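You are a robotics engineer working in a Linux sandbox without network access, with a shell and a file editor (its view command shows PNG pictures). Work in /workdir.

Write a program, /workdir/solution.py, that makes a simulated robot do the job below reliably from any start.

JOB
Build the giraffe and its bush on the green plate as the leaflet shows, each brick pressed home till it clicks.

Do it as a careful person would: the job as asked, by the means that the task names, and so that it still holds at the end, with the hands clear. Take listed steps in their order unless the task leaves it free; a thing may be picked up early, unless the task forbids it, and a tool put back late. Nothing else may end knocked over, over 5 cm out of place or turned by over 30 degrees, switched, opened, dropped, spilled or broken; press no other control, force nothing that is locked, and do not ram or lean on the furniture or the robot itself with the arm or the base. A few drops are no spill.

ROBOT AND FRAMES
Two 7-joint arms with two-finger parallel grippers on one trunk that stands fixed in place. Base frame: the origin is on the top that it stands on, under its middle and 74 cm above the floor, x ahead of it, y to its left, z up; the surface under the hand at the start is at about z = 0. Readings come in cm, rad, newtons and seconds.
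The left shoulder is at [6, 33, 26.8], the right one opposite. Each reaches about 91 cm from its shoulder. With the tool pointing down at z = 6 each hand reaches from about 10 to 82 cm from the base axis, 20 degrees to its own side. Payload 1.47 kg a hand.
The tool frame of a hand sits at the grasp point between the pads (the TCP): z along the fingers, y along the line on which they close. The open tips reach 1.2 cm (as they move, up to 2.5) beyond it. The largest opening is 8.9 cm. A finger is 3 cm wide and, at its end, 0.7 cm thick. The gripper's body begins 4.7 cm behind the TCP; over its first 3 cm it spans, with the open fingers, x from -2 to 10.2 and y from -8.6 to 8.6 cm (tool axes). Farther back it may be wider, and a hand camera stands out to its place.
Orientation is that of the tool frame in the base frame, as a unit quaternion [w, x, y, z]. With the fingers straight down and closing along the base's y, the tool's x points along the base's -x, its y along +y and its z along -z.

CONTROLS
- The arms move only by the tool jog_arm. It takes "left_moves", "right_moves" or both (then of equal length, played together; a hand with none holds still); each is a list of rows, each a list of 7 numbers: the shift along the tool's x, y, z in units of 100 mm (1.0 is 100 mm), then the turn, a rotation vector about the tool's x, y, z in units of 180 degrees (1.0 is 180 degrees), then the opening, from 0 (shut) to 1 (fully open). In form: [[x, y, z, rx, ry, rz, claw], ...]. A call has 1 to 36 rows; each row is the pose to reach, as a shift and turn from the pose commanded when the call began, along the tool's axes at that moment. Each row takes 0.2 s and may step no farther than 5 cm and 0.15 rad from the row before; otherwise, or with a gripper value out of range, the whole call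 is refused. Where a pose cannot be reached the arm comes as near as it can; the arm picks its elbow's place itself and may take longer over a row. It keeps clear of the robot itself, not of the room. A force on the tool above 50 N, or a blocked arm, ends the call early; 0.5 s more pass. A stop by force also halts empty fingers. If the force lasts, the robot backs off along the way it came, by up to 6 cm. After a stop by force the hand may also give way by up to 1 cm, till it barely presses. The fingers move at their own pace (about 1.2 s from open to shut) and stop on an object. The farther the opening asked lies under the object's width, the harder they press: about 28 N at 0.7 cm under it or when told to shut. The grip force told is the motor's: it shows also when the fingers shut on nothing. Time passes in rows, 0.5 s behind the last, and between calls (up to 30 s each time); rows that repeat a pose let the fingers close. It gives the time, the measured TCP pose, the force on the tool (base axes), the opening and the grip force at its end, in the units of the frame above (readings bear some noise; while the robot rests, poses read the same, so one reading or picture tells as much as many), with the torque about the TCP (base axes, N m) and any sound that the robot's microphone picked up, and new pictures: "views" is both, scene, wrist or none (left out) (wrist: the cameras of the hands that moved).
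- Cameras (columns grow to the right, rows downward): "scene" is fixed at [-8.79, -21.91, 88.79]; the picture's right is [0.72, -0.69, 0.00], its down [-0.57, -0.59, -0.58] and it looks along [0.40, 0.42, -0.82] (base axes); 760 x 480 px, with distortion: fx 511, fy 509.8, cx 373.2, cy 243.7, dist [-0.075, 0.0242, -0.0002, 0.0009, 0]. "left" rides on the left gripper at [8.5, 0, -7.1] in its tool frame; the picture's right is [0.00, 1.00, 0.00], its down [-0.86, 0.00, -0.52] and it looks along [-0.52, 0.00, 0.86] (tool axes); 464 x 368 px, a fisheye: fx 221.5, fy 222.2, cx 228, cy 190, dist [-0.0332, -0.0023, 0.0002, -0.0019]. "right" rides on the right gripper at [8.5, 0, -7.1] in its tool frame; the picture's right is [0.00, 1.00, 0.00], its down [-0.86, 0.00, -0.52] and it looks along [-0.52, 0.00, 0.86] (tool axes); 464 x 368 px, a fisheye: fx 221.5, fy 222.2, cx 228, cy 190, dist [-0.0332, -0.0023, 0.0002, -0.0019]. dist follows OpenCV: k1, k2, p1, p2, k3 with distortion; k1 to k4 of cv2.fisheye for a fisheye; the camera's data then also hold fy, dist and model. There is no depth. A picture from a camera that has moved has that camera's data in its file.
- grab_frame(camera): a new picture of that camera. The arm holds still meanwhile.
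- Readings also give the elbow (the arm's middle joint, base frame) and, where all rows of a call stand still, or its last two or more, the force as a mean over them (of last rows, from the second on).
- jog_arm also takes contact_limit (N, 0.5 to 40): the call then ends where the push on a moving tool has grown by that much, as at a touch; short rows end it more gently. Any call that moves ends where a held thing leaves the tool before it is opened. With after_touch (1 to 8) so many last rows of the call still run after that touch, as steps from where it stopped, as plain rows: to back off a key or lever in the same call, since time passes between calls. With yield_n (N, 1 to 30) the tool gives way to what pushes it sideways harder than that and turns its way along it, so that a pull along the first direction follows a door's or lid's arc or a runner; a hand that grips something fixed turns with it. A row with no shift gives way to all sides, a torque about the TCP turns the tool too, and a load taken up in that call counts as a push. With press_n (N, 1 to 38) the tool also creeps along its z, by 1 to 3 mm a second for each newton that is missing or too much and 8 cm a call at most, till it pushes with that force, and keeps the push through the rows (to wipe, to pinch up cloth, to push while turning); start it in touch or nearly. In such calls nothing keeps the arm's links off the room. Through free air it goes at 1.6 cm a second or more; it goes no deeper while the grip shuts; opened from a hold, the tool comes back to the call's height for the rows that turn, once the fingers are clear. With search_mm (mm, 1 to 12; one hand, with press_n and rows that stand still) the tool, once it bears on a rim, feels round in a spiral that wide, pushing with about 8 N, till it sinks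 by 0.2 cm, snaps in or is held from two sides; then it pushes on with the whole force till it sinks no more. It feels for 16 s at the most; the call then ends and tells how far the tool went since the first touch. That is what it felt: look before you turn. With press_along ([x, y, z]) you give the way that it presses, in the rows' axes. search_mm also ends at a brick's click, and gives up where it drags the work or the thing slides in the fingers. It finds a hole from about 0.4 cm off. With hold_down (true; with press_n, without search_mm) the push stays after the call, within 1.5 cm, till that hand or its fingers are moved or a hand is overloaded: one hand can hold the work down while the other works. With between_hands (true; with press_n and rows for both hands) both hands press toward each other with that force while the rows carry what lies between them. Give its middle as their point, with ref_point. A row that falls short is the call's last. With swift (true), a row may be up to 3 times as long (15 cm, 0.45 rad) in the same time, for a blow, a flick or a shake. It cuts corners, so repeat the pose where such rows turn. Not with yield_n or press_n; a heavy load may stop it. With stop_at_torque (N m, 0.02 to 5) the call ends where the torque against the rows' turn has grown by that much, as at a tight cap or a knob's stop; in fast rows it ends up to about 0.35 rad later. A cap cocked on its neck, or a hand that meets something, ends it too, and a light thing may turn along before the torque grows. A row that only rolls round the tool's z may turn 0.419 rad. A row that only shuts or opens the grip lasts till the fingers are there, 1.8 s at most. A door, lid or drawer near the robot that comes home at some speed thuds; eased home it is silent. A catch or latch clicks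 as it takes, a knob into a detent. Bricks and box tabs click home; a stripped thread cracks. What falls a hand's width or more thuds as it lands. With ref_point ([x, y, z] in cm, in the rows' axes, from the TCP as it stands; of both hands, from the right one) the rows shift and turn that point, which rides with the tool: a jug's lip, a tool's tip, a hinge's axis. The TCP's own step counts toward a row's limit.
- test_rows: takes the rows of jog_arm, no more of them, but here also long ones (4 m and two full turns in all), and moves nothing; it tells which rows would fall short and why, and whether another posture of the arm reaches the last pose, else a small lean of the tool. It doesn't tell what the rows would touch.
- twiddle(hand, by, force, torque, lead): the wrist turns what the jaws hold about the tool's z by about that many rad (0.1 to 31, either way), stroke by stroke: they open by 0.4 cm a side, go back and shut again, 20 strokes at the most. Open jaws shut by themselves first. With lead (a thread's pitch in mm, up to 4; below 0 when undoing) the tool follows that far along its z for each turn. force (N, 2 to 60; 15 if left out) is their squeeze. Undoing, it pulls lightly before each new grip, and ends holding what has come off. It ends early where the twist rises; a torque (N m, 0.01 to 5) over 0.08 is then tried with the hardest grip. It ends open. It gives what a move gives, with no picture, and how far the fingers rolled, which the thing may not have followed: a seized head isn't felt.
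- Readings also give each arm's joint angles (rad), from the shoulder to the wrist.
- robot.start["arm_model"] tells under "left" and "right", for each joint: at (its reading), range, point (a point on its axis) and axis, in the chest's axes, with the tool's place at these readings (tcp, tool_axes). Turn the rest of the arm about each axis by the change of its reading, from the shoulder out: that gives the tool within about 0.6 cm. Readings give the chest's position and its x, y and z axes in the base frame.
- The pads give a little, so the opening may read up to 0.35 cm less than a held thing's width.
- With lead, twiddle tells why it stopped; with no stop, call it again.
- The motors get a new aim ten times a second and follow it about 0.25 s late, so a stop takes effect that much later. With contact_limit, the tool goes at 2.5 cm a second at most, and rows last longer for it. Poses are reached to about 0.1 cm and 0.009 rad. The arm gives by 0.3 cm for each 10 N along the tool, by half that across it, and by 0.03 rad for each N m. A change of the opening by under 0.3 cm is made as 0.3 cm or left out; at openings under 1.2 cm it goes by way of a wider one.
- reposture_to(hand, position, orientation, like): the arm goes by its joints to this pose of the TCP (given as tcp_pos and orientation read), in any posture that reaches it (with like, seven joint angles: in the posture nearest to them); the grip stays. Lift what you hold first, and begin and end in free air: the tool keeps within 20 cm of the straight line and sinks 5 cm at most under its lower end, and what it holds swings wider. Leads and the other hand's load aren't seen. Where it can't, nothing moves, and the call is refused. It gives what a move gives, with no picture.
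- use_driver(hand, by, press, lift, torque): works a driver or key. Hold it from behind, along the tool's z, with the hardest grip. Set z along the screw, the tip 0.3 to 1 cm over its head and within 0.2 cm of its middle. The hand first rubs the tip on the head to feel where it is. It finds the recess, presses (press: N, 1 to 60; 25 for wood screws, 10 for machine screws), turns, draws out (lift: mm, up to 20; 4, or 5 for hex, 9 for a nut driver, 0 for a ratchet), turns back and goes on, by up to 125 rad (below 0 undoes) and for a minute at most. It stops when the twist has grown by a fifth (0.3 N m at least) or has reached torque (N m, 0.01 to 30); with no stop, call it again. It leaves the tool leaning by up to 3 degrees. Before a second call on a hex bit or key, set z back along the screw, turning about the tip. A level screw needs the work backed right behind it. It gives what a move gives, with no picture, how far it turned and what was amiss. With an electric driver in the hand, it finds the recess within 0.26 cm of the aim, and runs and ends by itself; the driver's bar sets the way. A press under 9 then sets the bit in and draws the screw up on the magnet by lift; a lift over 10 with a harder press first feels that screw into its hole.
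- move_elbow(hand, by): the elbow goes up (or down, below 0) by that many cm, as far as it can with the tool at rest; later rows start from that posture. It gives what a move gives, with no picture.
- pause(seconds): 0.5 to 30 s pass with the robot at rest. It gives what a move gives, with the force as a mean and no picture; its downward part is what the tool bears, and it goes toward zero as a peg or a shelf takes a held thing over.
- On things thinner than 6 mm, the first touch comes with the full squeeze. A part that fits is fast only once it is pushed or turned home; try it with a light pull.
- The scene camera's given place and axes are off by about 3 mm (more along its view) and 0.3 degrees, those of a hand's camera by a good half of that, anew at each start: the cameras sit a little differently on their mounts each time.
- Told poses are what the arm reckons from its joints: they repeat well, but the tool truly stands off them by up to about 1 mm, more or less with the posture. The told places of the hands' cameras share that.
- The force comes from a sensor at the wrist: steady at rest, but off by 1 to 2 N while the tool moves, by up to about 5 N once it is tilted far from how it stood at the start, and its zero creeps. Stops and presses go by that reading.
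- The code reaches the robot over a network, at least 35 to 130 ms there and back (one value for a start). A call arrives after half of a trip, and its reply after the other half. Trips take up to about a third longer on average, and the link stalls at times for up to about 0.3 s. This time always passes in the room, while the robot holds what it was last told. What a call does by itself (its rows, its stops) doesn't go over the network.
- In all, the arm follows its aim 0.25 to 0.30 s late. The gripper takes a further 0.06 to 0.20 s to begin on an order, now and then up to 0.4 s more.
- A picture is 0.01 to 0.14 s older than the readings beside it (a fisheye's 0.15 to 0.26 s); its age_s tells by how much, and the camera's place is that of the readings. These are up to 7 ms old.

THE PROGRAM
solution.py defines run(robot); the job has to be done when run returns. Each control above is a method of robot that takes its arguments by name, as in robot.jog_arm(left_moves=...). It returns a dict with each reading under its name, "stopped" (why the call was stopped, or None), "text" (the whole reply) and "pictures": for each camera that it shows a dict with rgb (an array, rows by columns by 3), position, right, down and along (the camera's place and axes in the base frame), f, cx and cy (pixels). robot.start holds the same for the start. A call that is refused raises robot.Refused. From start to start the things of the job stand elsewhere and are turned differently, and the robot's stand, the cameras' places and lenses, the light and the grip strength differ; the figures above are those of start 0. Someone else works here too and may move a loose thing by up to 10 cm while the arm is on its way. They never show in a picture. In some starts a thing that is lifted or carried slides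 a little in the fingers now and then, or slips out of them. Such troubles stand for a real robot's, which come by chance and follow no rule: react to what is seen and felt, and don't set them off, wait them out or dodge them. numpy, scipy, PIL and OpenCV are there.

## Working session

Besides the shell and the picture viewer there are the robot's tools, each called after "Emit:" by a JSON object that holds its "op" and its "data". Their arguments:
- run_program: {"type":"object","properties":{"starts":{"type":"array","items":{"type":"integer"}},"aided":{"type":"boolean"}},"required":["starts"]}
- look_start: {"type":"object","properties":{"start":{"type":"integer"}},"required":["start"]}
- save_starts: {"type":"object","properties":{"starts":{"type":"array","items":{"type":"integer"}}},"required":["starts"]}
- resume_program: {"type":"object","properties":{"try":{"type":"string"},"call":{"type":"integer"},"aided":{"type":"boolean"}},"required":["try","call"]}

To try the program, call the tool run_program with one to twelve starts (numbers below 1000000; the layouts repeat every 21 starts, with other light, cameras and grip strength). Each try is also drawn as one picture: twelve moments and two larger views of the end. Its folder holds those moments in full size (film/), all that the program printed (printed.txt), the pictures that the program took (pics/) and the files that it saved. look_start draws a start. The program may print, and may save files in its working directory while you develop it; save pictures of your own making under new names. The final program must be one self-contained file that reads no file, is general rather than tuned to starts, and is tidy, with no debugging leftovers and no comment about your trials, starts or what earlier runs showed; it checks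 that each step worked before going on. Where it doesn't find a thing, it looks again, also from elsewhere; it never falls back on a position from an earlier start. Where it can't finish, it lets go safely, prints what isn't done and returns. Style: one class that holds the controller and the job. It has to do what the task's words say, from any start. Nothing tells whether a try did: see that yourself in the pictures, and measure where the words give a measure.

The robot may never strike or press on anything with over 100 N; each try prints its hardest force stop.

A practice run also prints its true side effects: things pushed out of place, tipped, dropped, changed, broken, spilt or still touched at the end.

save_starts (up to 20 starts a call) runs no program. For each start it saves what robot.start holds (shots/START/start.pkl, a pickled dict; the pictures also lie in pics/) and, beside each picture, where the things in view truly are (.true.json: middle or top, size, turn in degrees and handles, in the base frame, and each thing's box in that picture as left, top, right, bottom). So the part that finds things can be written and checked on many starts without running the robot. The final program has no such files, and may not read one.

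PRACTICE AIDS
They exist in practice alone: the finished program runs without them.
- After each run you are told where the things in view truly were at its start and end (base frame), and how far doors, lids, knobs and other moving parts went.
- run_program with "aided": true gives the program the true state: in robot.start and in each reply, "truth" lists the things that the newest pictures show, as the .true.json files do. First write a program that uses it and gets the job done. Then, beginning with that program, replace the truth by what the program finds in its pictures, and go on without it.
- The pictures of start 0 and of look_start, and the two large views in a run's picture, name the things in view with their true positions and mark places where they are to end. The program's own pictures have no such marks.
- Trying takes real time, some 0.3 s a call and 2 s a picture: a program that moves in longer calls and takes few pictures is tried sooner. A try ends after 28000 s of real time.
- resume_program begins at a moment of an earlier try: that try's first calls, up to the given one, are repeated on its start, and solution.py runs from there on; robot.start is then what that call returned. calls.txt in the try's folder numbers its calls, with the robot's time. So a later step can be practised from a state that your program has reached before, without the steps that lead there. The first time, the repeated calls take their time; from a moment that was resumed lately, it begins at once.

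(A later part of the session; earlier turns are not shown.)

```bash
cd /workdir; cat src/30_find.py
```

```text
    # ---------------------------------------------------------- finding things

    def sort_colours(self, view, table):
        """A mask for each colour, judged against the table, whose tint in this picture is near to the given one."""
        pixels = np.argwhere(view.clear[::4, ::4] > 0)[:, ::-1] * 4
        ground = self.back_project(view, pixels, 0)
        near = (np.linalg.norm(ground - view.eye[:3, 3], axis=1) < 1.4 * view.eye[2, 3] + 5) & (ground[:, 0] > 0)
        samples = self.sample(view.tint, pixels[near])
        for _ in range(2):
            alike = (np.abs(samples - table) < [0.1, 0.13, 0.8]).all(1)
            table = np.median(samples[alike], axis=0) if alike.any() else table
        greener, bluer, lighter = np.moveaxis(view.tint - table, 2, 0)
        reddish = greener < np.maximum(0.32 * bluer - 0.14, -0.4)
        masks = {"green": greener > np.maximum(0.28 - 0.4 * bluer, 0.27),
                 "brown": (lighter < -0.42) & (greener < -0.07) & (greener > -0.45) & (bluer > -0.3 + 0.3 * lighter),
                 "pale": (bluer > 0.14) & (greener > 0.06) & (lighter > -0.7),
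                 "table": (np.abs(greener) < 0.08) & (np.abs(bluer) < 0.17) & (lighter > -0.9)}
        masks["brown"] &= reddish | (bluer > -0.25)
        masks["lime"] = (greener > 0.11) & (bluer < -0.03) & ~masks["green"]
        masks["orange"] = reddish & ~masks["brown"] & (lighter > -0.9)
        masks["yellow"] = (bluer < -0.27) & (greener < 0.04) & ~reddish
        return {name: mask.astype(np.uint8) & view.clear for name, mask in masks.items()}

    def silhouette(self, view, shape, pose):
        return self.paint(np.zeros_like(view.clear), self.project(view, self.carry(pose, shape.outline)))

    @staticmethod
    def hull(pixels):
        """The convex hull of pixels, its area and its middle."""
        hull = cv2.convexHull(np.float32(pixels))
        moments = cv2.moments(hull)
        area = moments["m00"] + 1e-6
        return hull, area, np.array([moments["m10"], moments["m01"]]) / area

    @staticmethod
    def disc(radius):
        return cv2.getStructuringElement(cv2.MORPH_ELLIPSE, (2 * radius + 1,) * 2)

    def blobs(self, mask):
        """The hulls of the patches in a mask."""
        mask = cv2.morphologyEx(cv2.morphologyEx(mask, cv2.MORPH_CLOSE, self.disc(1)), cv2.MORPH_OPEN, self.disc(1))
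        hulls = map(self.hull, cv2.findContours(mask, cv2.RETR_EXTERNAL, cv2.CHAIN_APPROX_SIMPLE)[0])
        return [patch for patch in hulls if patch[1] >= 16]

    def patches(self, view, colour):
        """The hulls of the patches of one colour that have table around them."""
        for patch in self.blobs(view.colours[colour]):
            around = self.fringe(self.paint(np.zeros_like(view.clear), patch[0])) & (view.clear > 0)
            if view.colours["table"][around].sum() > 0.3 * around.sum():
                yield patch

    def fringe(self, mask):
        return cv2.dilate(mask, self.disc(5)) > cv2.dilate(mask, self.disc(2))

    def guesses(self, view, patch, shape, floor=0.0):
        """Poses of a shape on a level floor whose silhouette is most like the patch, with the likeness."""
        hull, area, middle = patch
        height, found = floor + shape.top / 2, []
        place = self.back_project(view, middle, height)
        step = np.radians(3 if shape.half.max() > 4 else 7.5)
        for turn in [0] if shape.form == "round" else np.arange(0, 2 * np.pi / shape.twins - 0.01, step):
            pose = self.pose([*place[:2], floor], [0, 0, turn])
            outline, size, centre = self.hull(self.project(view, self.carry(pose, shape.outline)))
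            pose[:3, 3] += place - self.back_project(view, centre, height)
            shared = cv2.intersectConvexConvex(hull, np.float32(outline + (middle - centre)))[0]
            found.append((shared / (area + size - shared), pose))
        if shape is self.shapes["2x2 round"] and found[0][0] > 0.45:
            return [(found[0][0], self.spun(found[0][1], turn * np.pi / 10)) for turn in range(5)]
        return [guess for i, guess in enumerate(found)
                if guess[0] >= max(found[i - 1][0], found[(i + 1) % len(found)][0], 0.45)]

    def fit_on_table(self, view, guess, parts, reaches):
        """Fits parts that stand together on the table."""
        spread = [0.7, 0.7, 0.004 * view.eye[2, 3], 2e-3, 2e-3, 0.2 if len(parts[0][0].studs) > 1 else 1e-4]
        return self.fit(view, guess, lambda pose: self.visible_edges(view, pose, parts, [], view.clear), spread, reaches)

    def stud_score(self, view, shape, pose):
        """From 0 to 1: whether studs show where this brick has them and a slope looks plain."""
        if shape.form == "round":
            return 1.0
        spots = shape.studs[:, None] + np.vstack([self.ring([0, 0, 0], r, 8)[:, :3] for r in (0.15, 0.35)])
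        studs = np.sort(self.sample(view.relief, self.project(view, self.carry(pose, spots))).mean(1))
        if shape.form == "box":
            return min(1.0, studs[:len(studs) // 2].mean() / studs[len(studs) // 2:].mean() / 0.65)
        x, y = shape.half
        face = np.linspace([PITCH - x, 0, LAYER], [x, 0, LIP], 9)[2:-2, None] + np.linspace(
            [0, 0.5 - y, 0], [0, y - 0.5, 0], 9)
        face = face.reshape(-1, 3)[~self.hidden(view, self.carry(pose, face.reshape(-1, 3)), shape, pose)]
        if len(face) < 10:
            return 0.8
        plain = self.sample(view.relief, self.project(view, self.carry(pose, face))).mean()
        return np.clip((1 - plain / studs.mean()) / 0.55, 0, 1)

    def sighting(self, view, colour, shape, guess):
        """A brick fitted from a guess, with its merit as an account of the picture."""
        fit = self.fit_on_table(view, guess, [(shape, np.eye(4))], (4, 2.5, 1.5, 1.5))
        inside = self.silhouette(view, shape, fit.pose)
        around, own = self.fringe(inside), view.colours[colour] > 0
        inside, merit = inside > 0, 0.0
        if fit.score > 0.38 and view.clear[inside].mean() > 0.85 and own[inside].mean() > 0.15:
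            bleached = ~own & (view.smooth[..., 0] > np.percentile(view.smooth[..., 0][around], 40))
            merit = (fit.score + own[inside].mean() + 0.75 * bleached[inside].mean() + 0.04 * shape.half[0]
                     - (own | (view.clear == 0))[around].mean() + 0.3 * self.stud_score(view, shape, fit.pose))
        return Record(colour=colour, shape=shape, pose=self.flat(fit.pose), merit=merit, seen=1, trusted=True,
                      range=self.range(view, fit.pose), clock=view.clock)

    @staticmethod
    def range(view, pose):
        return np.linalg.norm(pose[:3, 3] - view.eye[:3, 3])

    @staticmethod
    def scope(view):
        """Up to what range a view shows things well enough."""
        return max(1.42 * view.eye[2, 3] + 2, NEAR)

    def overlap(self, one, other):
        """Whether two loose bricks would share their room."""
        for a, b in ((one, other), (other, one)):
            core = np.vstack([b.shape.corners * [0.5, 0.5, 0], [0, 0, 0]]) + [0, 0, b.shape.top / 2]
            apart = np.abs(self.within(a.pose, self.carry(b.pose, core)) - [0, 0, a.shape.top / 2])
            if (apart < np.r_[a.shape.half + 0.2, a.shape.top / 2 + 0.4]).all(1).any():
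                return True
        return False

    def in_sight(self, view, shape, pose):
        """The share of a thing's outline that lies in the clear part of a view."""
        return self.sample(view.clear, self.project(view, self.carry(pose, shape.outline))).mean()

    def without(self, view, parts):
        """A view with these parts (shape, pose) blanked out."""
        covered = np.zeros_like(view.clear)
        for shape, pose in parts:
            covered |= self.silhouette(view, shape, pose)
        clear = view.clear & (1 - cv2.dilate(covered, self.disc(3)))
        colours = {name: mask & clear for name, mask in view.colours.items()}
        return Record(**{**vars(view), "clear": clear, "colours": colours})

    def is_on_table(self, pose):
        """Whether a loose thing can stand there."""
        if self.leaflet is not None:
            behind, aside, _ = self.within(self.leaflet, pose[:3, 3])
            if behind > 0 and abs(aside) < LEAFLET_WIDTH / 2:
                return False
        return pose[0, 3] > -8 and min(np.hypot(*(pose[:3, 3] - foot)[:2]) for foot in SHOULDERS.values()) > 6.5

    def forget(self, bricks):
        self.bricks = [brick for brick in self.bricks if not any(brick is gone for gone in bricks)]

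    def second_guesses(self, view, old):
        """New sightings of a known brick: as it was, and as any brick with the same footprint."""
        turns = 4 if old.shape.half[0] == old.shape.half[1] else 2
        for shape in (self.shapes[name] for name in KINDS[old.colour]):
            if (shape.half == old.shape.half).all():
                for turn in range(turns // shape.twins):
                    new = self.sighting(view, old.colour, shape, self.spun(old.pose, turn * 2 * np.pi / turns))
                    new.merit += 0.05 * (shape is old.shape and turn == 0)
                    yield new

    def outdoes(self, view, new, old):
        """Whether a new sighting is to be believed rather than an older one at its place."""
        if not new.trusted:
            return not old.trusted and new.merit - old.merit > 0.03 * (new.range - old.range) - 0.1
        close = new.range < 21 and self.in_sight(view, old.shape, old.pose) > 0.85
        return new.range < max(old.range + 6, NEAR) and (new.shape is old.shape or close or new.merit > old.merit)

    def floors(self, view, pixel):
        """The heights of the table and of those studs of the model on which a thing seen at this pixel may rest."""
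        floors = {0.0}
        for shape, pose in self.standing():
            height = pose[2, 3] + shape.top + STUD_HEIGHT
            place = self.within(pose, self.back_project(view, pixel, height + 1.0))
            outside = (np.abs(place[:2]) - shape.half).max()
            if outside < 0.8:
                floors.add(round(height, 2))
            if outside < -1.5:
                floors.discard(0.0)
        return floors

    def sink(self, shape, pose):
        """How far a brick at that pose can sink till it rests on the table or the model."""
        points = self.carry(pose, np.vstack([shape.skin * [1, share, 1] for share in (1, 0.5, 0)]))
        heights = [points[:, 2]]
        for part, place in self.standing():
            local = self.within(place, points)
            over = (np.abs(local[:, :2]) < part.half - 0.5).all(1) & (local[:, 2] > -1.0)
            heights.append(local[over, 2] - part.top - 0.75 * STUD_HEIGHT)
        return np.concatenate(heights).min()

    def stray_sighting(self, view, colour, shape, guess, known, others):
        """A fallen brick fitted from a guess; known masks what other bricks of its colour account for."""
        fit = self.fit(view, guess, lambda pose: self.visible_edges(view, pose, shape.parts, others, view.clear),
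                       [0.7, 0.7, 0.25, 0.12, 0.12, 0.25], (7, 4, 2.5, 1.5, 1.5))
        body, *studs = (self.paint(np.zeros_like(known), self.project(view, self.carry(fit.pose @ place, part.corners)))
                        for part, place in shape.parts)
        inside, own = body + sum(studs) > 0, view.colours[colour] > 0
        rim = cv2.dilate(np.uint8(inside), self.disc(4)) > cv2.dilate(np.uint8(inside), self.disc(1))
        if fit.score < 0.3 or view.clear[rim].mean() < 0.8 or (own & (known == 0))[inside].mean() < 0.15:
            return None
        hollow, frame = np.zeros_like(known), fit.pose @ shape.lie
        if self.within(frame, view.eye[:3, 3])[2] < 0:
            self.paint(hollow, self.project(view, self.carry(frame, shape.kind.hollow[:, :3])))
        light = view.smooth.max(2)
        dark = light < 0.55 * np.percentile(light[inside], 75)
        tilt, sink = np.arccos(min(1.0, fit.pose[2, 2])), self.sink(shape, fit.pose)
        merit = (0.6 + fit.score + (own | (hollow > 0))[inside].mean() - (dark != (hollow > 0))[inside].mean()
                 - (1.5 * (own & (known == 0)) + (view.clear == 0))[rim].mean()
                 - 0.15 * tilt - 0.12 * abs(sink) + 0.03 * shape.lie[2, 2])
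        ray = fit.pose[:3, 3] - view.eye[:3, 3]
        pose = self.pose(-ray * sink / ray[2]) @ fit.pose
        if shape is shape.kind.fallen[0] and tilt < 0.12 and pose[2, 3] < 0.3:
            shape, pose = shape.kind, self.flat(pose)
        return Record(colour=colour, shape=shape, pose=pose, merit=merit, seen=1, trusted=False,
                      range=self.range(view, pose), clock=view.clock)

    def tilted(self, shape, pose, turn):
        """A pose tilted about the shape's middle and raised so that it stays over its floor."""
        middle = self.pose([0, 0, shape.top / 2])
        tilted = pose @ middle @ self.pose(turn=turn) @ np.linalg.inv(middle)
        return self.pose([0, 0, 0.5 * (pose[2, 3] - self.carry(tilted, shape.outline)[:, 2].min())]) @ tilted

    def account(self, view, colour, patch, known, others):
        """The fallen brick that accounts best for a patch; None if none does."""
        floors = self.floors(view, patch[2])
        place = self.pose(self.back_project(view, patch[2], max(floors) + 1))
        if self.range(view, place) > self.scope(view) or not self.is_on_table(place):
            return None
        shapes = [shape for name in KINDS[colour]
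                  for shape in self.shapes[name].fallen[:None if (colour, name) in self.upset else 1]]
        guesses = sorted(((like, shape, pose) for shape, floor in product(shapes, floors)
                          for like, pose in self.guesses(view, patch, shape, floor)), key=lambda guess: -guess[0])
        guesses = [(shape, pose) for like, shape, pose in guesses[:20] if like > guesses[0][0] - 0.2]
        near, found = [(shape, pose) for shape, pose in others if np.hypot(*(pose - place)[:2, 3]) < 12], []
        for turn in [(0, 0, 0), (0.4, 0, 0), (-0.4, 0, 0), (0, 0.4, 0), (0, -0.4, 0)]:
            found += filter(None, (self.stray_sighting(view, colour, shape, self.tilted(shape, pose, turn), known, near)
                                   for shape, pose in guesses))
            if self.range(view, place) > NEAR or any(brick.merit > 1.9 for brick in found):
                break
        return max(found, key=lambda brick: brick.merit, default=None)

    def pieces(self, mask, patch):
        """Parts of a patch from both of its ends, for where it shows bricks that touch."""
        pixels = np.argwhere(mask & self.paint(np.zeros_like(mask), patch[0]))[:, ::-1]
        along = pixels @ np.linalg.eigh(np.cov(pixels.T))[1][:, 1]
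        along = (along - along.min()) / np.ptp(along)
        return [self.hull(pixels[part]) for part in (along < 0.45, along < 0.65, along > 0.35, along > 0.55)]

    def stray_sightings(self, view, colour):
        """Sightings, or None, for what neither the model nor a trusted brick explains of a colour."""
        settled = [brick for brick in self.bricks if brick.trusted]
        others = self.standing() + [(brick.shape, brick.pose) for brick in settled]
        known = np.zeros_like(view.clear)
        for (shape, pose), own in zip(others, ["green"] + [thing.colour for thing in self.built + settled]):
            if own == colour:
                known |= cv2.dilate(self.silhouette(view, shape, pose), self.disc(2))
        for slot in self.slots[len(self.built):][:1]:
            landed = self.raised(self.plate @ slot.place, ON_STUDS)
            if slot.colour == colour and self.range(view, landed) < self.scope(view):
                yield self.stray_sighting(view, colour, slot.shape.fallen[0], landed, known, others)
        mask = view.colours[colour] & (1 - known)
        for patch in self.blobs(mask):
            brick = self.account(view, colour, patch, known, others)
            yield brick
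            if patch[1] > 700 and (brick is None or brick.merit < 1.7):
                yield from (self.account(view, colour, piece, known, others) for piece in self.pieces(mask, patch))

    def upright_sightings(self, view, colour):
        """Sightings of bricks that stand on the table, for each patch of a colour."""
        for patch in self.patches(view, colour):
            if self.range(view, self.pose(self.back_project(view, patch[2], 1))) < self.scope(view):
                guesses = sorted(((like, name, pose) for name in KINDS[colour]
                                  for like, pose in self.guesses(view, patch, self.shapes[name])),
                                 key=lambda guess: -guess[0])
                yield from (self.sighting(view, colour, self.shapes[name], pose)
                            for like, name, pose in guesses[:6] if like > guesses[0][0] - 0.17)

    def note_bricks(self, view):
        """Brings the list of loose bricks up to date with what a view shows well."""
        table, upset, found = self.without(view, self.standing()), {colour for colour, _ in self.upset}, []
        for old in self.bricks:
            distance, scene = self.range(view, old.pose), table if old.trusted else view
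            if distance < self.scope(view) and self.in_sight(scene, old.shape, old.pose) > 0.85:
                if scene.colours[old.colour][self.silhouette(view, old.shape, old.pose) > 0].mean() < 0.06:
                    self.forget([old])
                elif old.trusted and distance < max(old.range + 6, NEAR):
                    again = list(self.second_guesses(table, old))
                    old.trusted = old.colour not in upset or any(new.merit > 1.3 for new in again)
                    found += again
        for colour in ("yellow", "orange", "brown", "lime"):
            found += self.stray_sightings(view, colour) if colour in upset else self.upright_sightings(table, colour)
        taken = []
        for new in sorted(filter(None, found), key=lambda brick: -brick.merit - brick.trusted):
            if new.merit > 1.3 and self.is_on_table(new.pose) and not any(self.overlap(new, other) for other in taken):
                taken.append(new)
                rivals = [old for old in self.bricks if self.overlap(new, old)]
                for old in rivals:
                    old.seen = new.seen = max(new.seen, old.seen + 1)
                    if not old.trusted and np.linalg.norm((new.pose - old.pose)[:3, 3]) < 1.0:
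                        old.clock = view.clock
                if all(self.outdoes(table, new, old) for old in rivals):
                    self.forget(rivals)
                    self.bricks.append(new)

    def model(self):
        """The plate and what is built on it, as (shape, pose on the plate)."""
        return [(self.shapes["plate"], np.eye(4))] + [(slot.shape, slot.place) for slot in self.built]

    def standing(self, steps=None):
        """The model's parts as (shape, pose): as it is, or after so many steps."""
        parts = [(self.shapes["plate"], np.eye(4))] + [(slot.shape, slot.place) for slot in self.slots]
        count = 1 + (len(self.built) if steps is None else steps)
        return [] if self.plate is None else [(shape, self.plate @ place) for shape, place in parts[:count]]

    def model_fit(self, view, guess, reaches):
        """The model fitted from a guess; green outside its plate counts against it."""
        fit = self.fit_on_table(view, guess, self.model(), reaches)
        plate = self.silhouette(view, self.shapes["plate"], fit.pose)
        green = view.colours["green"] > 0
        inside = (green & (plate > 0)).sum()
        if fit.count < 60 or inside < 0.12 * (plate & view.clear).sum():
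            fit.score = 0.0
        fit.score -= (green & (cv2.dilate(plate, self.disc(12)) > cv2.dilate(plate, self.disc(2)))).sum() / (inside + 1)
        return fit

    def find_model(self, view):
        """The best fit of the model in a view, where it was or wherever green shows; None if there is none."""
        wide = (10, 7, 4, 2.5, 1.5, 1.5)
        fits = [] if self.plate is None else [self.model_fit(view, self.plate, wide[2:])]
        if not fits or fits[0].score < 0.58:
            guesses = [] if self.plate is None else [self.plate]
            for patch in self.patches(view, "green"):
                for _, pose in sorted(self.guesses(view, patch, self.shapes["plate"]), key=lambda g: -g[0])[:2]:
                    guesses += [pose, self.spun(pose, np.pi)] if self.built else [pose]
            fits += [self.model_fit(view, guess, wide) for guess in guesses if self.is_on_table(guess)]
        best = max(fits, key=lambda fit: fit.score, default=None)
        if best is None or best.score < 0.45 - 0.005 * len(self.built):
            return None
        if not self.built and self.plate is not None and best.pose[:2, 0] @ self.plate[:2, 0] < 0:
            best.pose = self.spun(best.pose, np.pi)
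        return best

    def find_leaflet(self, views):
        """The pose of the leaflet's front edge: printed paper behind it, table before it and at its ends."""
        cell = 0.5
        x, y = np.meshgrid(np.arange(15, 85, cell), np.arange(-80, 80, cell), indexing="ij")
        ground = np.dstack([x, y, 0 * x])
        paper, ink, table, seen = (np.zeros(x.shape, np.float32) for _ in range(4))
        for view in views:
            pixels = self.project(view, ground)
            near = np.linalg.norm(ground - view.eye[:3, 3], axis=2) < 70
            paper += near * self.sample(view.colours["pale"], pixels)
            ink += near * self.sample(view.colours["yellow"], pixels)
            table += near * self.sample(view.colours["table"], pixels)
            seen += near * self.sample(view.clear, pixels)
        printed = cv2.blur(np.float32((ink > 0.1 * seen) & (paper > 0.1 * seen)), (25, 25)) > 0.01
        evidence = np.where(table > 0.3 * seen, -1, printed * paper / np.maximum(seen, 1)).astype(np.float32)
        span = np.arange(-27, 27.1, cell)
        around = np.dstack([*np.meshgrid(span, span, indexing="ij"), np.zeros((len(span),) * 2)])
        best = (300, None)
        for turn in np.radians(np.arange(-40, 41, 2)):
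            behind, aside, _ = np.moveaxis(self.within(self.pose(turn=[0, 0, turn]), around), 2, 0)
            inner = (behind > 0) & (np.abs(aside) < LEAFLET_WIDTH / 2)
            band = (np.abs(behind) < 3) & (np.abs(aside) < LEAFLET_WIDTH / 2 + 4)
            match = cv2.filter2D(evidence, -1, np.float32(band * (2 * inner - 1)), borderType=cv2.BORDER_CONSTANT)
            match -= 0.5 * cv2.filter2D(np.maximum(-evidence, 0), -1, np.float32(band), borderType=cv2.BORDER_CONSTANT)
            if match.max() > best[0]:
                best = (match.max(), self.pose(ground.reshape(-1, 3)[match.argmax()], [0, 0, turn]))
        return best[1]

    def find_furniture(self, views):
        """Points on large pale things other than the leaflet: places that are pale in each view that shows them."""
        grid = np.moveaxis(np.mgrid[14:80:2.0, -80:90:2.0, 1:25:2.0], 0, -1)
        seen, pale = np.zeros((2, *grid.shape[:3]))
        for view in views:
            pixels = self.project(view, grid)
            shown = self.sample(view.clear, pixels) * (np.linalg.norm(grid - view.eye[:3, 3], axis=3) < 70)
            seen += shown
            pale += shown * self.sample(cv2.morphologyEx(view.colours["pale"], cv2.MORPH_CLOSE, self.disc(4)), pixels)
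        solid = (seen > 1) & (pale == seen) & (np.abs(self.within(self.leaflet, grid)[..., 1]) > LEAFLET_WIDTH / 2 + 3)
        bodies = ndimage.label(solid)[0]
        return grid[solid & (np.bincount(bodies.ravel())[bodies] > 100) & ~ndimage.binary_erosion(solid)]
```

```bash
cd /workdir; cat src/40_motion.py src/50_plan.py
```

```text
    # ------------------------------------------------------------------ moving

    def tool(self, hand=None):
        return self.told_tool(self.reply, hand or self.hand)

    def attitude(self, heading, pitch=0.0, roll=0.0):
        """Fingers down and the camera's side toward heading; pitch swings the fingers that way, roll to the left."""
        return self.pose(turn=Rotation.from_euler("ZYX", [heading, -pitch, np.pi + roll]).as_rotvec())

    def stance(self, hand, pose):
        """A tool pose as seen from its shoulder: radius, bearing, height, twist of the wrist, pitch, roll."""
        x, y, z = pose[:3, 3] - SHOULDERS[hand]
        bearing = np.arctan2(y, x)
        return np.array([np.hypot(x, y), bearing, z, self.wrap(self.yaw(pose) - bearing),
                         np.arcsin(np.clip(pose[2, 0], -1, 1)), np.arctan2(-pose[2, 1], -pose[2, 2])])

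    def stance_pose(self, hand, radius, bearing, height, twist=0.0, pitch=0.0, roll=0.0):
        place = SHOULDERS[hand] + [radius * np.cos(bearing), radius * np.sin(bearing), height]
        return self.pose(place) @ self.attitude(bearing + twist, pitch, roll)

    def present_stance(self, hand):
        """The hand's stance, with the twist counted the way round that the wrist has turned."""
        stance, wrist = self.stance(hand, self.tool(hand)), SIDES[hand] * self.reply[hand + "_joint angles"][6]
        stance[3] = wrist + self.wrap(stance[3] - wrist)
        return stance

    def sweep(self, hand, stances):
        """Poses, a row apart, that lead through these stances."""
        poses = []
        for a, b in zip(stances, stances[1:]):
            radius, bearing, height, twist, *lean = b - a
            count = int(np.ceil(max(np.linalg.norm([radius, height, bearing * max(a[0], b[0])]) / 3.5,
                                    np.linalg.norm([bearing + twist, *lean]) / 0.125) - 0.02))
            poses += [self.stance_pose(hand, *a + (b - a) * step / count) for step in range(1, count + 1)]
        return poses or [self.stance_pose(hand, *stances[-1])]

    def straight(self, start, goal, step=2.0):
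        """Poses, a row apart, along a straight way."""
        shift, turn = self.between(start, goal)
        count = int(max(np.linalg.norm(shift) / step, np.linalg.norm(turn) / 0.1)) + 1
        return [start @ self.pose(shift * row / count, turn * row / count) for row in range(1, count + 1)]

    def rows(self, hand, poses):
        claw = min(1.0, self.gaps[hand] / FULL_GAP)
        return {hand + "_moves": [[*map(float, np.r_[shift / 10, turn / np.pi]), float(claw)]
                                  for shift, turn in (self.between(self.aims[hand], pose) for pose in poses)]}

    def jog(self, hand, poses, **options):
        """One call that moves through poses, in touch with something or not."""
        self.reply = self.robot.jog_arm(**self.rows(hand, poses), **options)
        self.aims[hand] = self.tool(hand) if self.reply["stopped"] else poses[-1]
        self.clicks += self.reply["text"].count("click")
        self.check_hold()

    def move(self, hand, poses, picture=False, **options):
        """Moves through free air and checks that the hand got there."""
        poses = list(poses) + [poses[-1]] * 2 * picture
        for first in range(0, len(poses), 36):
            part = poses[first:first + 36]
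            if picture and first + 36 >= len(poses):
                options["views"] = "wrist"
            self.jog(hand, part, **options)
            shift, turn = self.between(part[-1], self.tool(hand))
            share = 0.25 if np.linalg.norm(shift) < 0.3 and np.linalg.norm(turn) < 0.02 else 1.0
            self.aims[hand] = part[-1] @ self.pose(share * shift, share * turn)
            if self.reply["stopped"] or np.linalg.norm(shift) > 0.7 or np.linalg.norm(turn) > 0.06:
                raise RuntimeError(f"the {hand} hand did not get through: {self.reply['stopped'] or 'out of reach'}")

    def load(self):
        """The force on the working hand, less what it read in free air."""
        return self.reply[self.hand + "_force"] - self.rest

    def go(self, goal, step=2.0, **options):
        """Moves the working hand straight to goal."""
        self.move(self.hand, self.straight(self.aims[self.hand], goal, step), **options)

    def check_hold(self):
        if self.held and (self.reply[self.hand + "_finger_gap"] < 0.9 or "left the tool" in (self.reply["stopped"] or "")):
            self.held = None
            raise RuntimeError("the brick has slipped out of the fingers")

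    def set_gap(self, gap):
        self.gaps[self.hand] = gap
        self.jog(self.hand, [self.aims[self.hand]] * 2)
        return self.reply[self.hand + "_finger_gap"]

    def view(self, hand):
        """What the hand's camera shows now."""
        if hand not in self.reply.get("pictures", {}):
            self.reply = {**self.reply, **self.robot.grab_frame(camera=hand)}
        return self.make_view(self.reply, hand)

    def obstacles(self, but=None, steps=None):
        """Points on all that a hand has to keep clear of, with the model as it is or after so many steps (-1: none)."""
        things = self.standing(steps) + [(brick.shape, brick.pose) for brick in self.bricks if brick is not but]
        points = [self.furniture] + [self.carry(pose, shape.skin) for shape, pose in things]
        for foot, radius in ((SHOULDERS["left"], 7.7), (SHOULDERS["right"], 7.7), (np.zeros(3), 6.0)):
            points += [self.ring(foot + [0, 0, z], radius, 48 if z < 6 else 24)[:, :3] for z in range(1, 30, 2)]
        if self.leaflet is not None:
            ridge = [LEAFLET_RIDGE, 0, LEAFLET_HEIGHT]
            profile = np.vstack([np.linspace([-0.5, 0, 0], ridge, 20), np.linspace(ridge, [LEAFLET_DEPTH, 0, 0], 12)])
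            across = np.linspace([0, -LEAFLET_WIDTH / 2 - 0.5, 0], [0, LEAFLET_WIDTH / 2 + 0.5, 0], 22)
            points.append(self.carry(self.leaflet, (profile[:, None] + across).reshape(-1, 3)))
        return np.vstack(points)

    def hand_boxes(self, gap, load=None):
        """The gripper's boxes, its body with a margin, and a box round the brick that it carries."""
        boxes = self.gripper_boxes(gap)
        boxes[8:] += [[-0.4] * 3, [0.4] * 3]
        if load is not None:
            corners = self.carry(load.pose, load.shape.corners)
            boxes = np.vstack([boxes, [[corners.min(0), corners.max(0)]]])
        return boxes

    def clearance(self, poses, boxes, points):
        """How near the hand comes, at any of these poses, to the points or the table."""
        least, corners = 3.0, self.box_corners(boxes).reshape(-1, 3)
        low, high = corners.min(0) - least, corners.max(0) + least
        for pose in poses:
            local = self.within(pose, points)
            local = local[((local > low) & (local < high)).all(1)][:, None]
            apart = np.linalg.norm(np.maximum(np.maximum(boxes[:, 0] - local, local - boxes[:, 1]), 0), axis=2)
            least = min(apart.min(initial=least), self.carry(pose, corners)[:, 2].min())
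            if least <= 0:
                break
        return least

    def reaches(self, hand, poses):
        """Whether the arm can follow these poses from where it is."""
        return "fall short" not in self.robot.test_rows(**self.rows(hand, poses))["text"]

    def lowered(self, hand, way, boxes, points):
        """The same way, but low wherever there is ample room, so that a load has not far to fall."""
        start, first, last, end = way
        stances = np.linspace(first, last, len(self.sweep(hand, [first, last])) + 1)
        for stance in stances:
            pose = self.stance_pose(hand, *stance)
            room = min(2.5, self.clearance([pose], boxes, points) - 0.4)
            for drop in np.arange(1.5, stance[2] - min(start[2], end[2]) + 0.5, 1.5):
                if self.clearance([self.pose([0, 0, -drop]) @ pose], boxes, points) < room:
                    break
                stance[2] = pose[2, 3] - drop
        stances[:, 2] = ndimage.maximum_filter1d([start[2], *stances[:, 2], end[2]], 3)[1:-1]
        return [start, *stances, end]

    def ways(self, hand, goal, inner, outer):
        """Stances that lead to goal and swing round the shoulder between two radii, the lowest way first."""
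        start, end = self.present_stance(hand), self.stance(hand, goal)
        shift, turn = map(np.linalg.norm, self.between(self.tool(hand), goal))
        if shift < 3 and turn < 0.7:
            yield [start, end]
        lowest = max(start[2], end[2])
        if np.linalg.norm(self.tool(hand)[:2, 3] - goal[:2, 3]) > 8:
            lowest = max(lowest, max(place[2, 3] + shape.top for shape, place in self.model()) + 4.5)
        for height in np.r_[np.arange(lowest, 33, 3.5), PARK_HEIGHT]:
            first, last = (np.array([np.clip(radius, inner, outer), bearing, height, twist, 0, 0])
                           for radius, bearing, _, twist, *_ in (start, end))
            yield [start, first, last, end]
            leaning = np.r_[first[:4], start[4:]]
            if abs(start[4]) > 0.1 and all(self.strain(hand, pose) < 9 for pose in self.sweep(hand, [leaning, last])):
                yield [start, leaning, last, end]

    def route(self, hand, goal, inner, outer, low):
        """Poses along the first of those ways that is free, lowered if low; None if there is none."""
        points = self.obstacles()
        boxes = self.hand_boxes(max(self.gaps[hand], self.reply[hand + "_finger_gap"]), self.held)
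        at_start, at_goal = (self.clearance([pose], boxes, points) for pose in (self.tool(hand), goal))

        def is_free(way):
            return self.clearance(self.sweep(hand, way), boxes, points) >= np.clip(min(at_start, at_goal) - 0.2, 0.05, 1.5)

        way = next(filter(is_free, self.ways(hand, goal, inner, outer)), None) if at_goal > 0 else None
        if way and low and len(way) > 2:
            way = next(filter(is_free, [self.lowered(hand, way, boxes, points)]), way)
        return way and self.sweep(hand, way)[:-1] + [goal]

    def follow(self, hand, poses, then=(), picture=True):
        """Follows a way stretch by stretch, with the elbow kept up; False where the arm would fall short."""
        stops = [*range(len(poses) - 6, 0, -14)][::-1] + [len(poses)]
        for first, last in zip([0] + stops, stops):
            if abs(self.reply[hand + "_joint angles"][2]) > 0.3:
                self.reply = self.robot.move_elbow(hand=hand, by=30)
                self.check_hold()
            final = last == len(poses)
            if not self.reaches(hand, poses[first:last] + list(then) * final):
                return False
            self.move(hand, poses[first:last], picture and final)
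        return True

    def unwind(self, hand):
        """Where the wrist has flipped over, rises and goes back to the usual posture."""
        joints, tool = self.reply[hand + "_joint angles"], self.tool(hand)
        if joints[5] < 0 and abs(joints[4]) > np.pi / 2:
            self.jog(hand, self.straight(tool, self.pose([0, 0, PARK_HEIGHT - tool[2, 3]]) @ tool, 3.0))
            bearing = np.clip(self.stance(hand, tool)[1], -1.45, 1.45)
            goal = self.stance_pose(hand, 32, bearing, PARK_HEIGHT)
            self.reply = self.robot.reposture_to(
                hand=hand, position=goal[:3, 3].tolist(), like=[-SIDES[hand] * float(bearing), 0, 0, 2, 0, 1.2, 0],
                orientation=np.roll(Rotation.from_matrix(goal[:3, :3]).as_quat(), 1).tolist())
            self.aims[hand] = self.tool(hand)
            self.check_hold()

    def travel(self, hand, goal, then=(), picture=True):
        """Takes a hand to goal; False if it finds no way there, or could not go on from there to then."""
        self.use(hand)
        self.unwind(hand)
        for (inner, outer), low in product(((24, 58), (18, 66), (34, 34)), (True, False) if self.held else [False]):
            way = self.route(hand, goal, inner, outer, low)
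            if way and self.follow(hand, way, then, picture):
                return True
            if way and not low and inner == 24 and np.linalg.norm(self.between(self.tool(hand), goal)[0]) < 22:
                break
        return False

    def hover(self, hand, pose, height, picture=True):
        """Takes a hand over a pose that it is to go down to; notes the pose if it is beyond reach."""
        arrived = self.travel(hand, self.raised(pose, height), [pose], picture)
        if not arrived:
            self.failed.append((hand, pose))
        return arrived

    def parking(self, hand):
        return self.stance_pose(hand, 42, 1.45 * SIDES[hand], PARK_HEIGHT)

    def park(self):
        if not self.travel(self.hand, self.parking(self.hand), picture=False):
            raise RuntimeError(f"the {self.hand} hand finds no way aside")

    def use(self, hand):
        """Makes this the hand at work, with the other one out of its way."""
        if hand != self.hand:
            self.park()
        self.hand = hand

    # ---------------------------------------------------------------- planning

    def grasp_pose(self, brick, heading, pitch=0.0, shift=0.0, low=0.62):
        """The tool pose with the pads on a brick, shifted along heading, their lowest corner that far over its foot."""
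        frame = self.pose(turn=[0, 0, heading])
        points = self.within(frame, self.carry(brick.pose, brick.shape.outline))
        least, most = points.min(0), points.max(0)
        height = max(least[2], most[2] - 3.9) + low + 0.7 * np.cos(pitch) + PAD * abs(np.sin(pitch))
        middle = self.carry(frame, [(least[0] + most[0]) / 2 + shift, (least[1] + most[1]) / 2, height])
        return self.pose(middle) @ self.attitude(heading, pitch) @ self.pose([0, 0, 0.7 - self.reach(brick.shape)])

    def reach(self, shape):
        """How far the finger tips reach beyond the TCP with such a brick between them."""
        return self.tip(2 * shape.half.min())

    def bites(self, shape, hold):
        """Whether both pads meet a brick, held like that, where it is widest."""
        own = self.carry(hold, shape.skin)
        on_pad = (np.abs(own[:, 0]) < 1.2) & (own[:, 2] < self.reach(shape) - 0.3)
        slack = 0.3 if shape.kind.form == "box" or shape is not shape.kind and shape.kind.form == "slope" else 0.06
        return on_pad.sum() > 3 and np.ptp(own[on_pad, 1]) > np.ptp(own[:, 1]) - slack

    def landing(self, shape, hold):
        """How to set down a brick that is held like that.

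        Gives the fingers' pitch, how far the brick is then from being on its feet, and how far it
        has to drop. A brick that would only tip back is set down as it lay.
        """
        ups = np.vstack([shape.ups, [0, 0, 1]]) @ hold[:3, :3].T
        pitches = np.clip(np.arctan2(ups[:, 0], -ups[:, 2]), *PITCH_RANGE)
        leans = np.arccos(np.minimum(1, ups[:, 0] * np.sin(pitches) - ups[:, 2] * np.cos(pitches)))
        leans += np.r_[6.0 * (leans[:-1] > 0.95 * np.arctan(shape.kind.half[0])), 4.0]
        pitch = pitches[leans.argmin()]
        foot = (self.carry(hold, shape.outline) @ [np.sin(pitch), 0, -np.cos(pitch)]).min()
        return pitch, leans.min(), max(0.0, foot + self.reach(shape) * np.cos(pitch) + PAD * abs(np.sin(pitch)) + 0.15)

    def square_headings(self, brick, rough=False):
        """The headings at which the pads lie flat on a brick's sides; rough: any that hold it, and fewer round a round one."""
        shape = brick.shape
        count = 24 if shape.name == "1x1 round" and not rough else max(2, shape.twins)
        if rough and (shape is not shape.kind or shape.form != "slope"):
            count = 12 if shape.form == "round" else 4
        return self.yaw(brick.pose) + np.arange(count) * 2 * np.pi / count

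    def strain(self, hand, pose):
        """What a pose costs the arm; infinite where it is plainly out of reach or would flip the wrist."""
        _, bearing, _, twist = self.stance(hand, pose)[:4]
        wrist, other = self.carry(pose, [0, 0, -27])[:2], SHOULDERS[hand][:2] * [1, -1]
        reach, outward = np.linalg.norm(wrist - SHOULDERS[hand][:2]), pose[:2, 2] @ [np.cos(bearing), np.sin(bearing)]
        across = min(np.linalg.norm(pose[:2, 3] - other), np.linalg.norm(wrist - other))
        if abs(twist) > MAX_TWIST or abs(bearing) > 1.75 or not 19 < reach < 67 or across < 19 or outward > 0.4:
            return np.inf
        for which, failed in self.failed:
            if which == hand and np.abs(pose - failed)[:3, 3].max() < 0.8 and np.abs(pose - failed)[:3, :3].max() < 0.14:
                return np.inf
        return (0.6 * abs(twist) + 8 * max(0, abs(twist) - 2.5) + 1.5 * max(0, 22.5 - reach) + 0.4 * max(0, reach - 52)
                + 0.5 * max(0, 26 - across) + 1.5 * max(0, 8 - np.linalg.norm(wrist)) + 70 * max(0, outward - 0.26))

    def effort(self, hand, pose):
        """What it costs to bring a hand to a pose."""
        if hand != self.hand:
            return 22.0
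        start, end = self.present_stance(hand), self.stance(hand, pose)
        apart = np.hypot(*(self.tool()[:2, 3] - pose[:2, 3]))
        return 0.05 * apart + 0.6 * abs(end[3] - start[3]) + 3 * (apart > 3 or abs(end[3] - start[3]) > 0.3)

    def grasp(self, hand, brick, pose, points, cost=0.0):
        """The grasp of a brick from that tool pose, with its cost; None if the hand has no room for it."""
        cost += self.strain(hand, pose)
        if cost == np.inf or self.clearance([pose], self.hand_boxes(2 * brick.shape.half.min()), points) < 0.1:
            return None
        hold = np.linalg.inv(pose) @ brick.pose
        own = self.carry(hold, brick.shape.skin)
        span = 2 * np.abs(own[np.abs(own[:, 0]) < 2.2, 1]).max()
        for slack, tightness in ((1.5, 0), (1.0, 1), (0.6, 3)):
            way, gap = [pose, self.raised(pose, 1.5), self.raised(pose, 4)], span + slack
            room = self.clearance(way, self.hand_boxes(gap), points) if gap < FULL_GAP else 0
            if room > 0.15:
                cost += tightness + self.effort(hand, pose) + 6 * max(0, 0.6 - room)
                return Record(hand=hand, brick=brick, pose=pose, hold=hold, gap=gap, cost=cost, seat=None, slide=None)
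        return None

    def support(self, slot):
        """The middle of the studs that bear a slot's brick, on the plate."""
        studs = np.vstack([self.carry(place, shape.studs) for shape, place in self.model()])
        local = self.within(slot.place, studs)
        return studs[(np.abs(local[:, :2]) < slot.shape.half).all(1) & (np.abs(local[:, 2]) < 1)].mean(0)

    def seats(self, hand, slot, hold):
        """The costs and tool poses that bring a brick held like that into a slot, the best first."""
        points, boxes = self.obstacles(), self.hand_boxes(2 * slot.shape.half[1] + 0.7)
        seats, support = [], self.carry(self.plate, self.support(slot))
        for twin in range(slot.shape.twins):
            place = self.spun(slot.place, twin * 2 * np.pi / slot.shape.twins)
            seat = self.plate @ place @ np.linalg.inv(hold)
            cost = self.strain(hand, seat) + 3 * np.hypot(*(seat[:3, 3] - support)[:2])
            if slot.shape.name == "1x1 round" and self.clearance([seat], self.hand_boxes(2 * slot.shape.half[1]), points) < 0.15:
                continue
            if cost < np.inf and self.clearance([self.raised(seat, z) for z in (0.3, 2, PLACE_HOVER)], boxes, points) > 0.2:
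                turn = abs(self.stance(hand, seat)[3] - self.present_stance(hand)[3])
                seats.append(Record(cost=cost + 0.3 * turn, tool=seat, place=place))
        return sorted(seats, key=lambda seat: seat.cost)

    def direct_grasps(self, slot, bricks):
        """The grasps from which a brick can go straight into the slot."""
        for hand, brick in product(SIDES, [brick for brick in bricks if brick.shape is slot.shape]):
            points, shifts = self.obstacles(but=brick), (0, -0.8, 0.8) if slot.shape.name in ("1x1 round", "2x3") else [0]
            for heading, shift in product(self.square_headings(brick), shifts):
                grasp = self.grasp(hand, brick, self.grasp_pose(brick, heading, shift=shift), points)
                if grasp and len(brick.shape.studs) == 1:
                    grasp.hold = self.spun(grasp.hold, heading - self.yaw(brick.pose))
                for seat in self.seats(hand, slot, grasp.hold) if grasp else []:
                    yield Record(**{**vars(grasp), "cost": grasp.cost + seat.cost, "seat": seat.tool})

    def leaning_poses(self, brick, heading):
        """Costs and tool poses, the best first, in which the pads hold a brick from that heading."""
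        shape, found = brick.shape, []
        for (pitch, shift), low in product(LEANS, [0.3] if shape is shape.kind else [0.2, 0.7, 1.2]):
            pose = self.grasp_pose(brick, heading, pitch, shift, low if pitch or shape is not shape.kind else 0.62)
            hold = np.linalg.inv(pose) @ brick.pose
            if self.bites(shape, hold):
                _, lean, drop = self.landing(shape, hold)
                found.append((5 * abs(pitch) + 1.5 * abs(shift) + (16 * lean + 5 * drop) / shape.kind.half[1], pose))
        return sorted(found, key=lambda entry: entry[0])

    def rough_grasps(self, bricks, steps=None):
        """The grasps, also leaning or askew, that serve to set a brick down somewhere handier."""
        for brick, hand in product(bricks, sorted(SIDES, key=lambda hand: hand != self.hand)):
            radius, bearing = self.stance(hand, brick.pose)[:2]
            if radius > 72:
                continue
            square = self.square_headings(brick, rough=True)
            askew = bearing + np.array(ASKEW) if brick.shape is brick.shape.kind else []
            points = self.obstacles(brick, steps)
            for heading in [*square, *askew]:
                off = 0 if brick.shape.form == "round" else min(self.wrap(heading - square), key=abs)
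                grasps = (self.grasp(hand, brick, pose, points, 16 + cost + 9 * abs(off) + 10 * (abs(off) > 0.65))
                          for cost, pose in (self.leaning_poses(brick, heading) if abs(off) < 0.8 else []))
                for grasp in islice(filter(None, grasps), 3):
                    grasp.hold = self.spun(grasp.hold, off)
                    yield grasp

    def room(self, shape, pose, points):
        """The level distance from a shape's footprint to the nearest of these points that is near the table."""
        local = self.within(pose, points[points[:, 2] < 3.5])
        return np.linalg.norm(np.maximum(np.abs(local[:, :2]) - shape.half, 0), axis=1).min()

    def inland(self, place):
        """How far a place lies within those where things were found, so that there is table."""
        return cv2.pointPolygonTest(cv2.convexHull(np.float32(self.table)), tuple(map(float, place[:2])), True)

    def drags(self, spots, slide, points, beyond):
        """The ways, the handiest first, to put the shut finger tips on one of these spots and slide it.

        The hand has to clear points at the start, and beyond at the end.
        """
        boxes, found = self.hand_boxes(0.0), []
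        for hand, spot, (twist, pitch, roll) in product(SIDES, spots, DRAG_LEANS):
            bearing, edge = self.stance(hand, self.pose(spot))[1], [-1.4 * np.sign(pitch), 0.7 * np.sign(roll), self.tip(0)]
            pose = self.pose(spot) @ self.attitude(bearing + twist, pitch, roll) @ self.pose(np.negative(edge))
            cost = max(self.strain(hand, pose), self.strain(hand, slide @ pose)) + 22 * (hand != self.hand)
            if cost < np.inf and min(self.clearance([self.raised(pose, 0.5)], boxes, points),
                                     self.clearance([self.raised(slide @ pose, 0.5)], boxes, beyond)) > 0.2:
                cost += 4 * abs(pitch) + 4 * abs(roll) + 3 * np.linalg.norm(spot - np.mean(spots, axis=0)) / (1 + np.ptp(spots[:, :2], axis=0).max())
                found.append(Record(hand=hand, pose=pose, gap=0.0, cost=cost, seat=None, slide=slide))
        return sorted(found, key=lambda drag: drag.cost)

    def brick_drags(self, bricks):
        """For each brick, the best way to slide it over free table to where it is easier to take."""
        for brick in (brick for brick in bricks if self.carry(brick.pose, brick.shape.outline)[:, 2].min() < 0.3):
            shape, points, slides = brick.shape, self.obstacles(but=brick), []

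            def ease(pose):
                return min(self.room(shape, pose, points), 2.0) + min(17, *(self.stance(hand, pose)[0] for hand in SIDES))

            for length, angle in product((3, 4.5, 6, 7.5, 9), np.arange(24) * np.pi / 12):
                way = [self.pose(share * length * np.array([np.cos(angle), np.sin(angle), 0])) for share in (0.4, 0.7, 1)]
                if (self.inland((way[-1] @ brick.pose)[:3, 3]) > -2 and self.is_on_table(way[-1] @ brick.pose)
                        and all(self.room(shape, slide @ brick.pose, points) > 0.1 for slide in way)):
                    slides.append((ease(way[-1] @ brick.pose) - ease(brick.pose) - 0.15 * length, way[-1]))
            spots = self.carry(brick.pose, [shape.studs.mean(0), *shape.studs] if shape is shape.kind else [[0, 0, shape.top]])
            for gain, slide in sorted(slides, key=lambda entry: -entry[0])[:4]:
                drags = self.drags(spots, slide, points, points) if gain > 0.5 else []
                if drags:
                    yield Record(**vars(drags[0]), brick=brick)
                    break

    def plan_move(self, bricks):
        """The best way to move one of these bricks somewhere handier or, failing that, one of their neighbours."""
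        neighbours = [other for other in self.bricks if all(other is not brick for brick in bricks) and any(
            self.room(brick.shape, brick.pose, self.carry(self.flat(other.pose), other.shape.skin)) < 3.5 for brick in bricks)]
        for moves in (self.rough_grasps(bricks), self.brick_drags(bricks), self.rough_grasps(neighbours)):
            move = min(moves, default=None, key=lambda move: move.cost)
            if move:
                return move
        return None

    def plan_grasp(self, slot, bricks, detours):
        """How to get one of these bricks: directly, or by way of a better place."""
        direct = min(self.direct_grasps(slot, bricks), default=None, key=lambda grasp: grasp.cost)
        if direct is None:
            return self.plan_move(bricks)
        rough = self.rough_grasps(bricks) if direct.cost > 16 + 10 * detours else []
        return min(direct, *rough, direct, key=lambda grasp: grasp.cost + 10 * detours * (grasp.seat is None))

    def free_spots(self):
        """Tool poses that set the held brick down with room round it, the handiest first."""
        points, shape = self.obstacles(steps=len(self.slots)), self.held.shape
        size, spots = np.linalg.norm(shape.kind.half) + 1.5 * (shape is not shape.kind), []
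        for place in product(np.arange(8, 50, 1.5), np.arange(-60, 60, 1.5)):
            inland = self.inland(place)
            if inland > -1:
                apart = np.linalg.norm(points[:, :2] - place, axis=1) - size
                room = (apart - np.clip(points[:, 2] - 2, 0, 6)).min()
                radius = min(np.linalg.norm(place - shoulder[:2]) for shoulder in SHOULDERS.values())
                if room > 0.5 and radius > 21:
                    spots.append((0.06 * np.linalg.norm(place - self.tool()[:2, 3]) + 2 * max(0, 3 - room)
                                  + 0.5 * max(0, 25 - radius) + 0.15 * max(0, 5 - inland), place))
        pitch, _, drop = self.landing(shape, self.held.pose)
        boxes = self.hand_boxes(self.reply[self.hand + "_finger_gap"] + 1.5)
        for (_, place), twist in product(sorted(spots)[:80], (0, 0.8, -0.8, 1.6, -1.6, 2.3, -2.3)):
            tool = self.attitude(self.stance(self.hand, self.pose([*place, 0]))[1] + twist, pitch)
            outline = self.carry(tool @ self.held.pose, shape.outline)
            tool[:3, 3] = [*place - outline[:, :2].mean(0), 0.05 + drop - outline[:, 2].min()]
            if self.strain(self.hand, tool) < 6 and self.clearance([self.raised(tool, 0.4)], boxes, points) > 0.4:
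                yield tool

    def is_handy(self, spot):
        """Whether the held brick, set down from there, can be taken on easily: to its slot, or to be stood up."""
        pose, slot = spot @ self.held.pose, self.slots[len(self.built)]
        brick = Record(shape=self.held.shape, pose=self.flat(pose))
        if brick.shape is slot.shape:
            grasps, limit = self.direct_grasps(slot, [brick]), 10
        elif brick.shape is not brick.shape.kind and pose[2, 2] > 0.9:
            grasps, limit = self.rough_grasps([brick]), 33
        else:
            return True
        return any(grasp.cost - self.effort(grasp.hand, grasp.pose) < limit for grasp in grasps)
```

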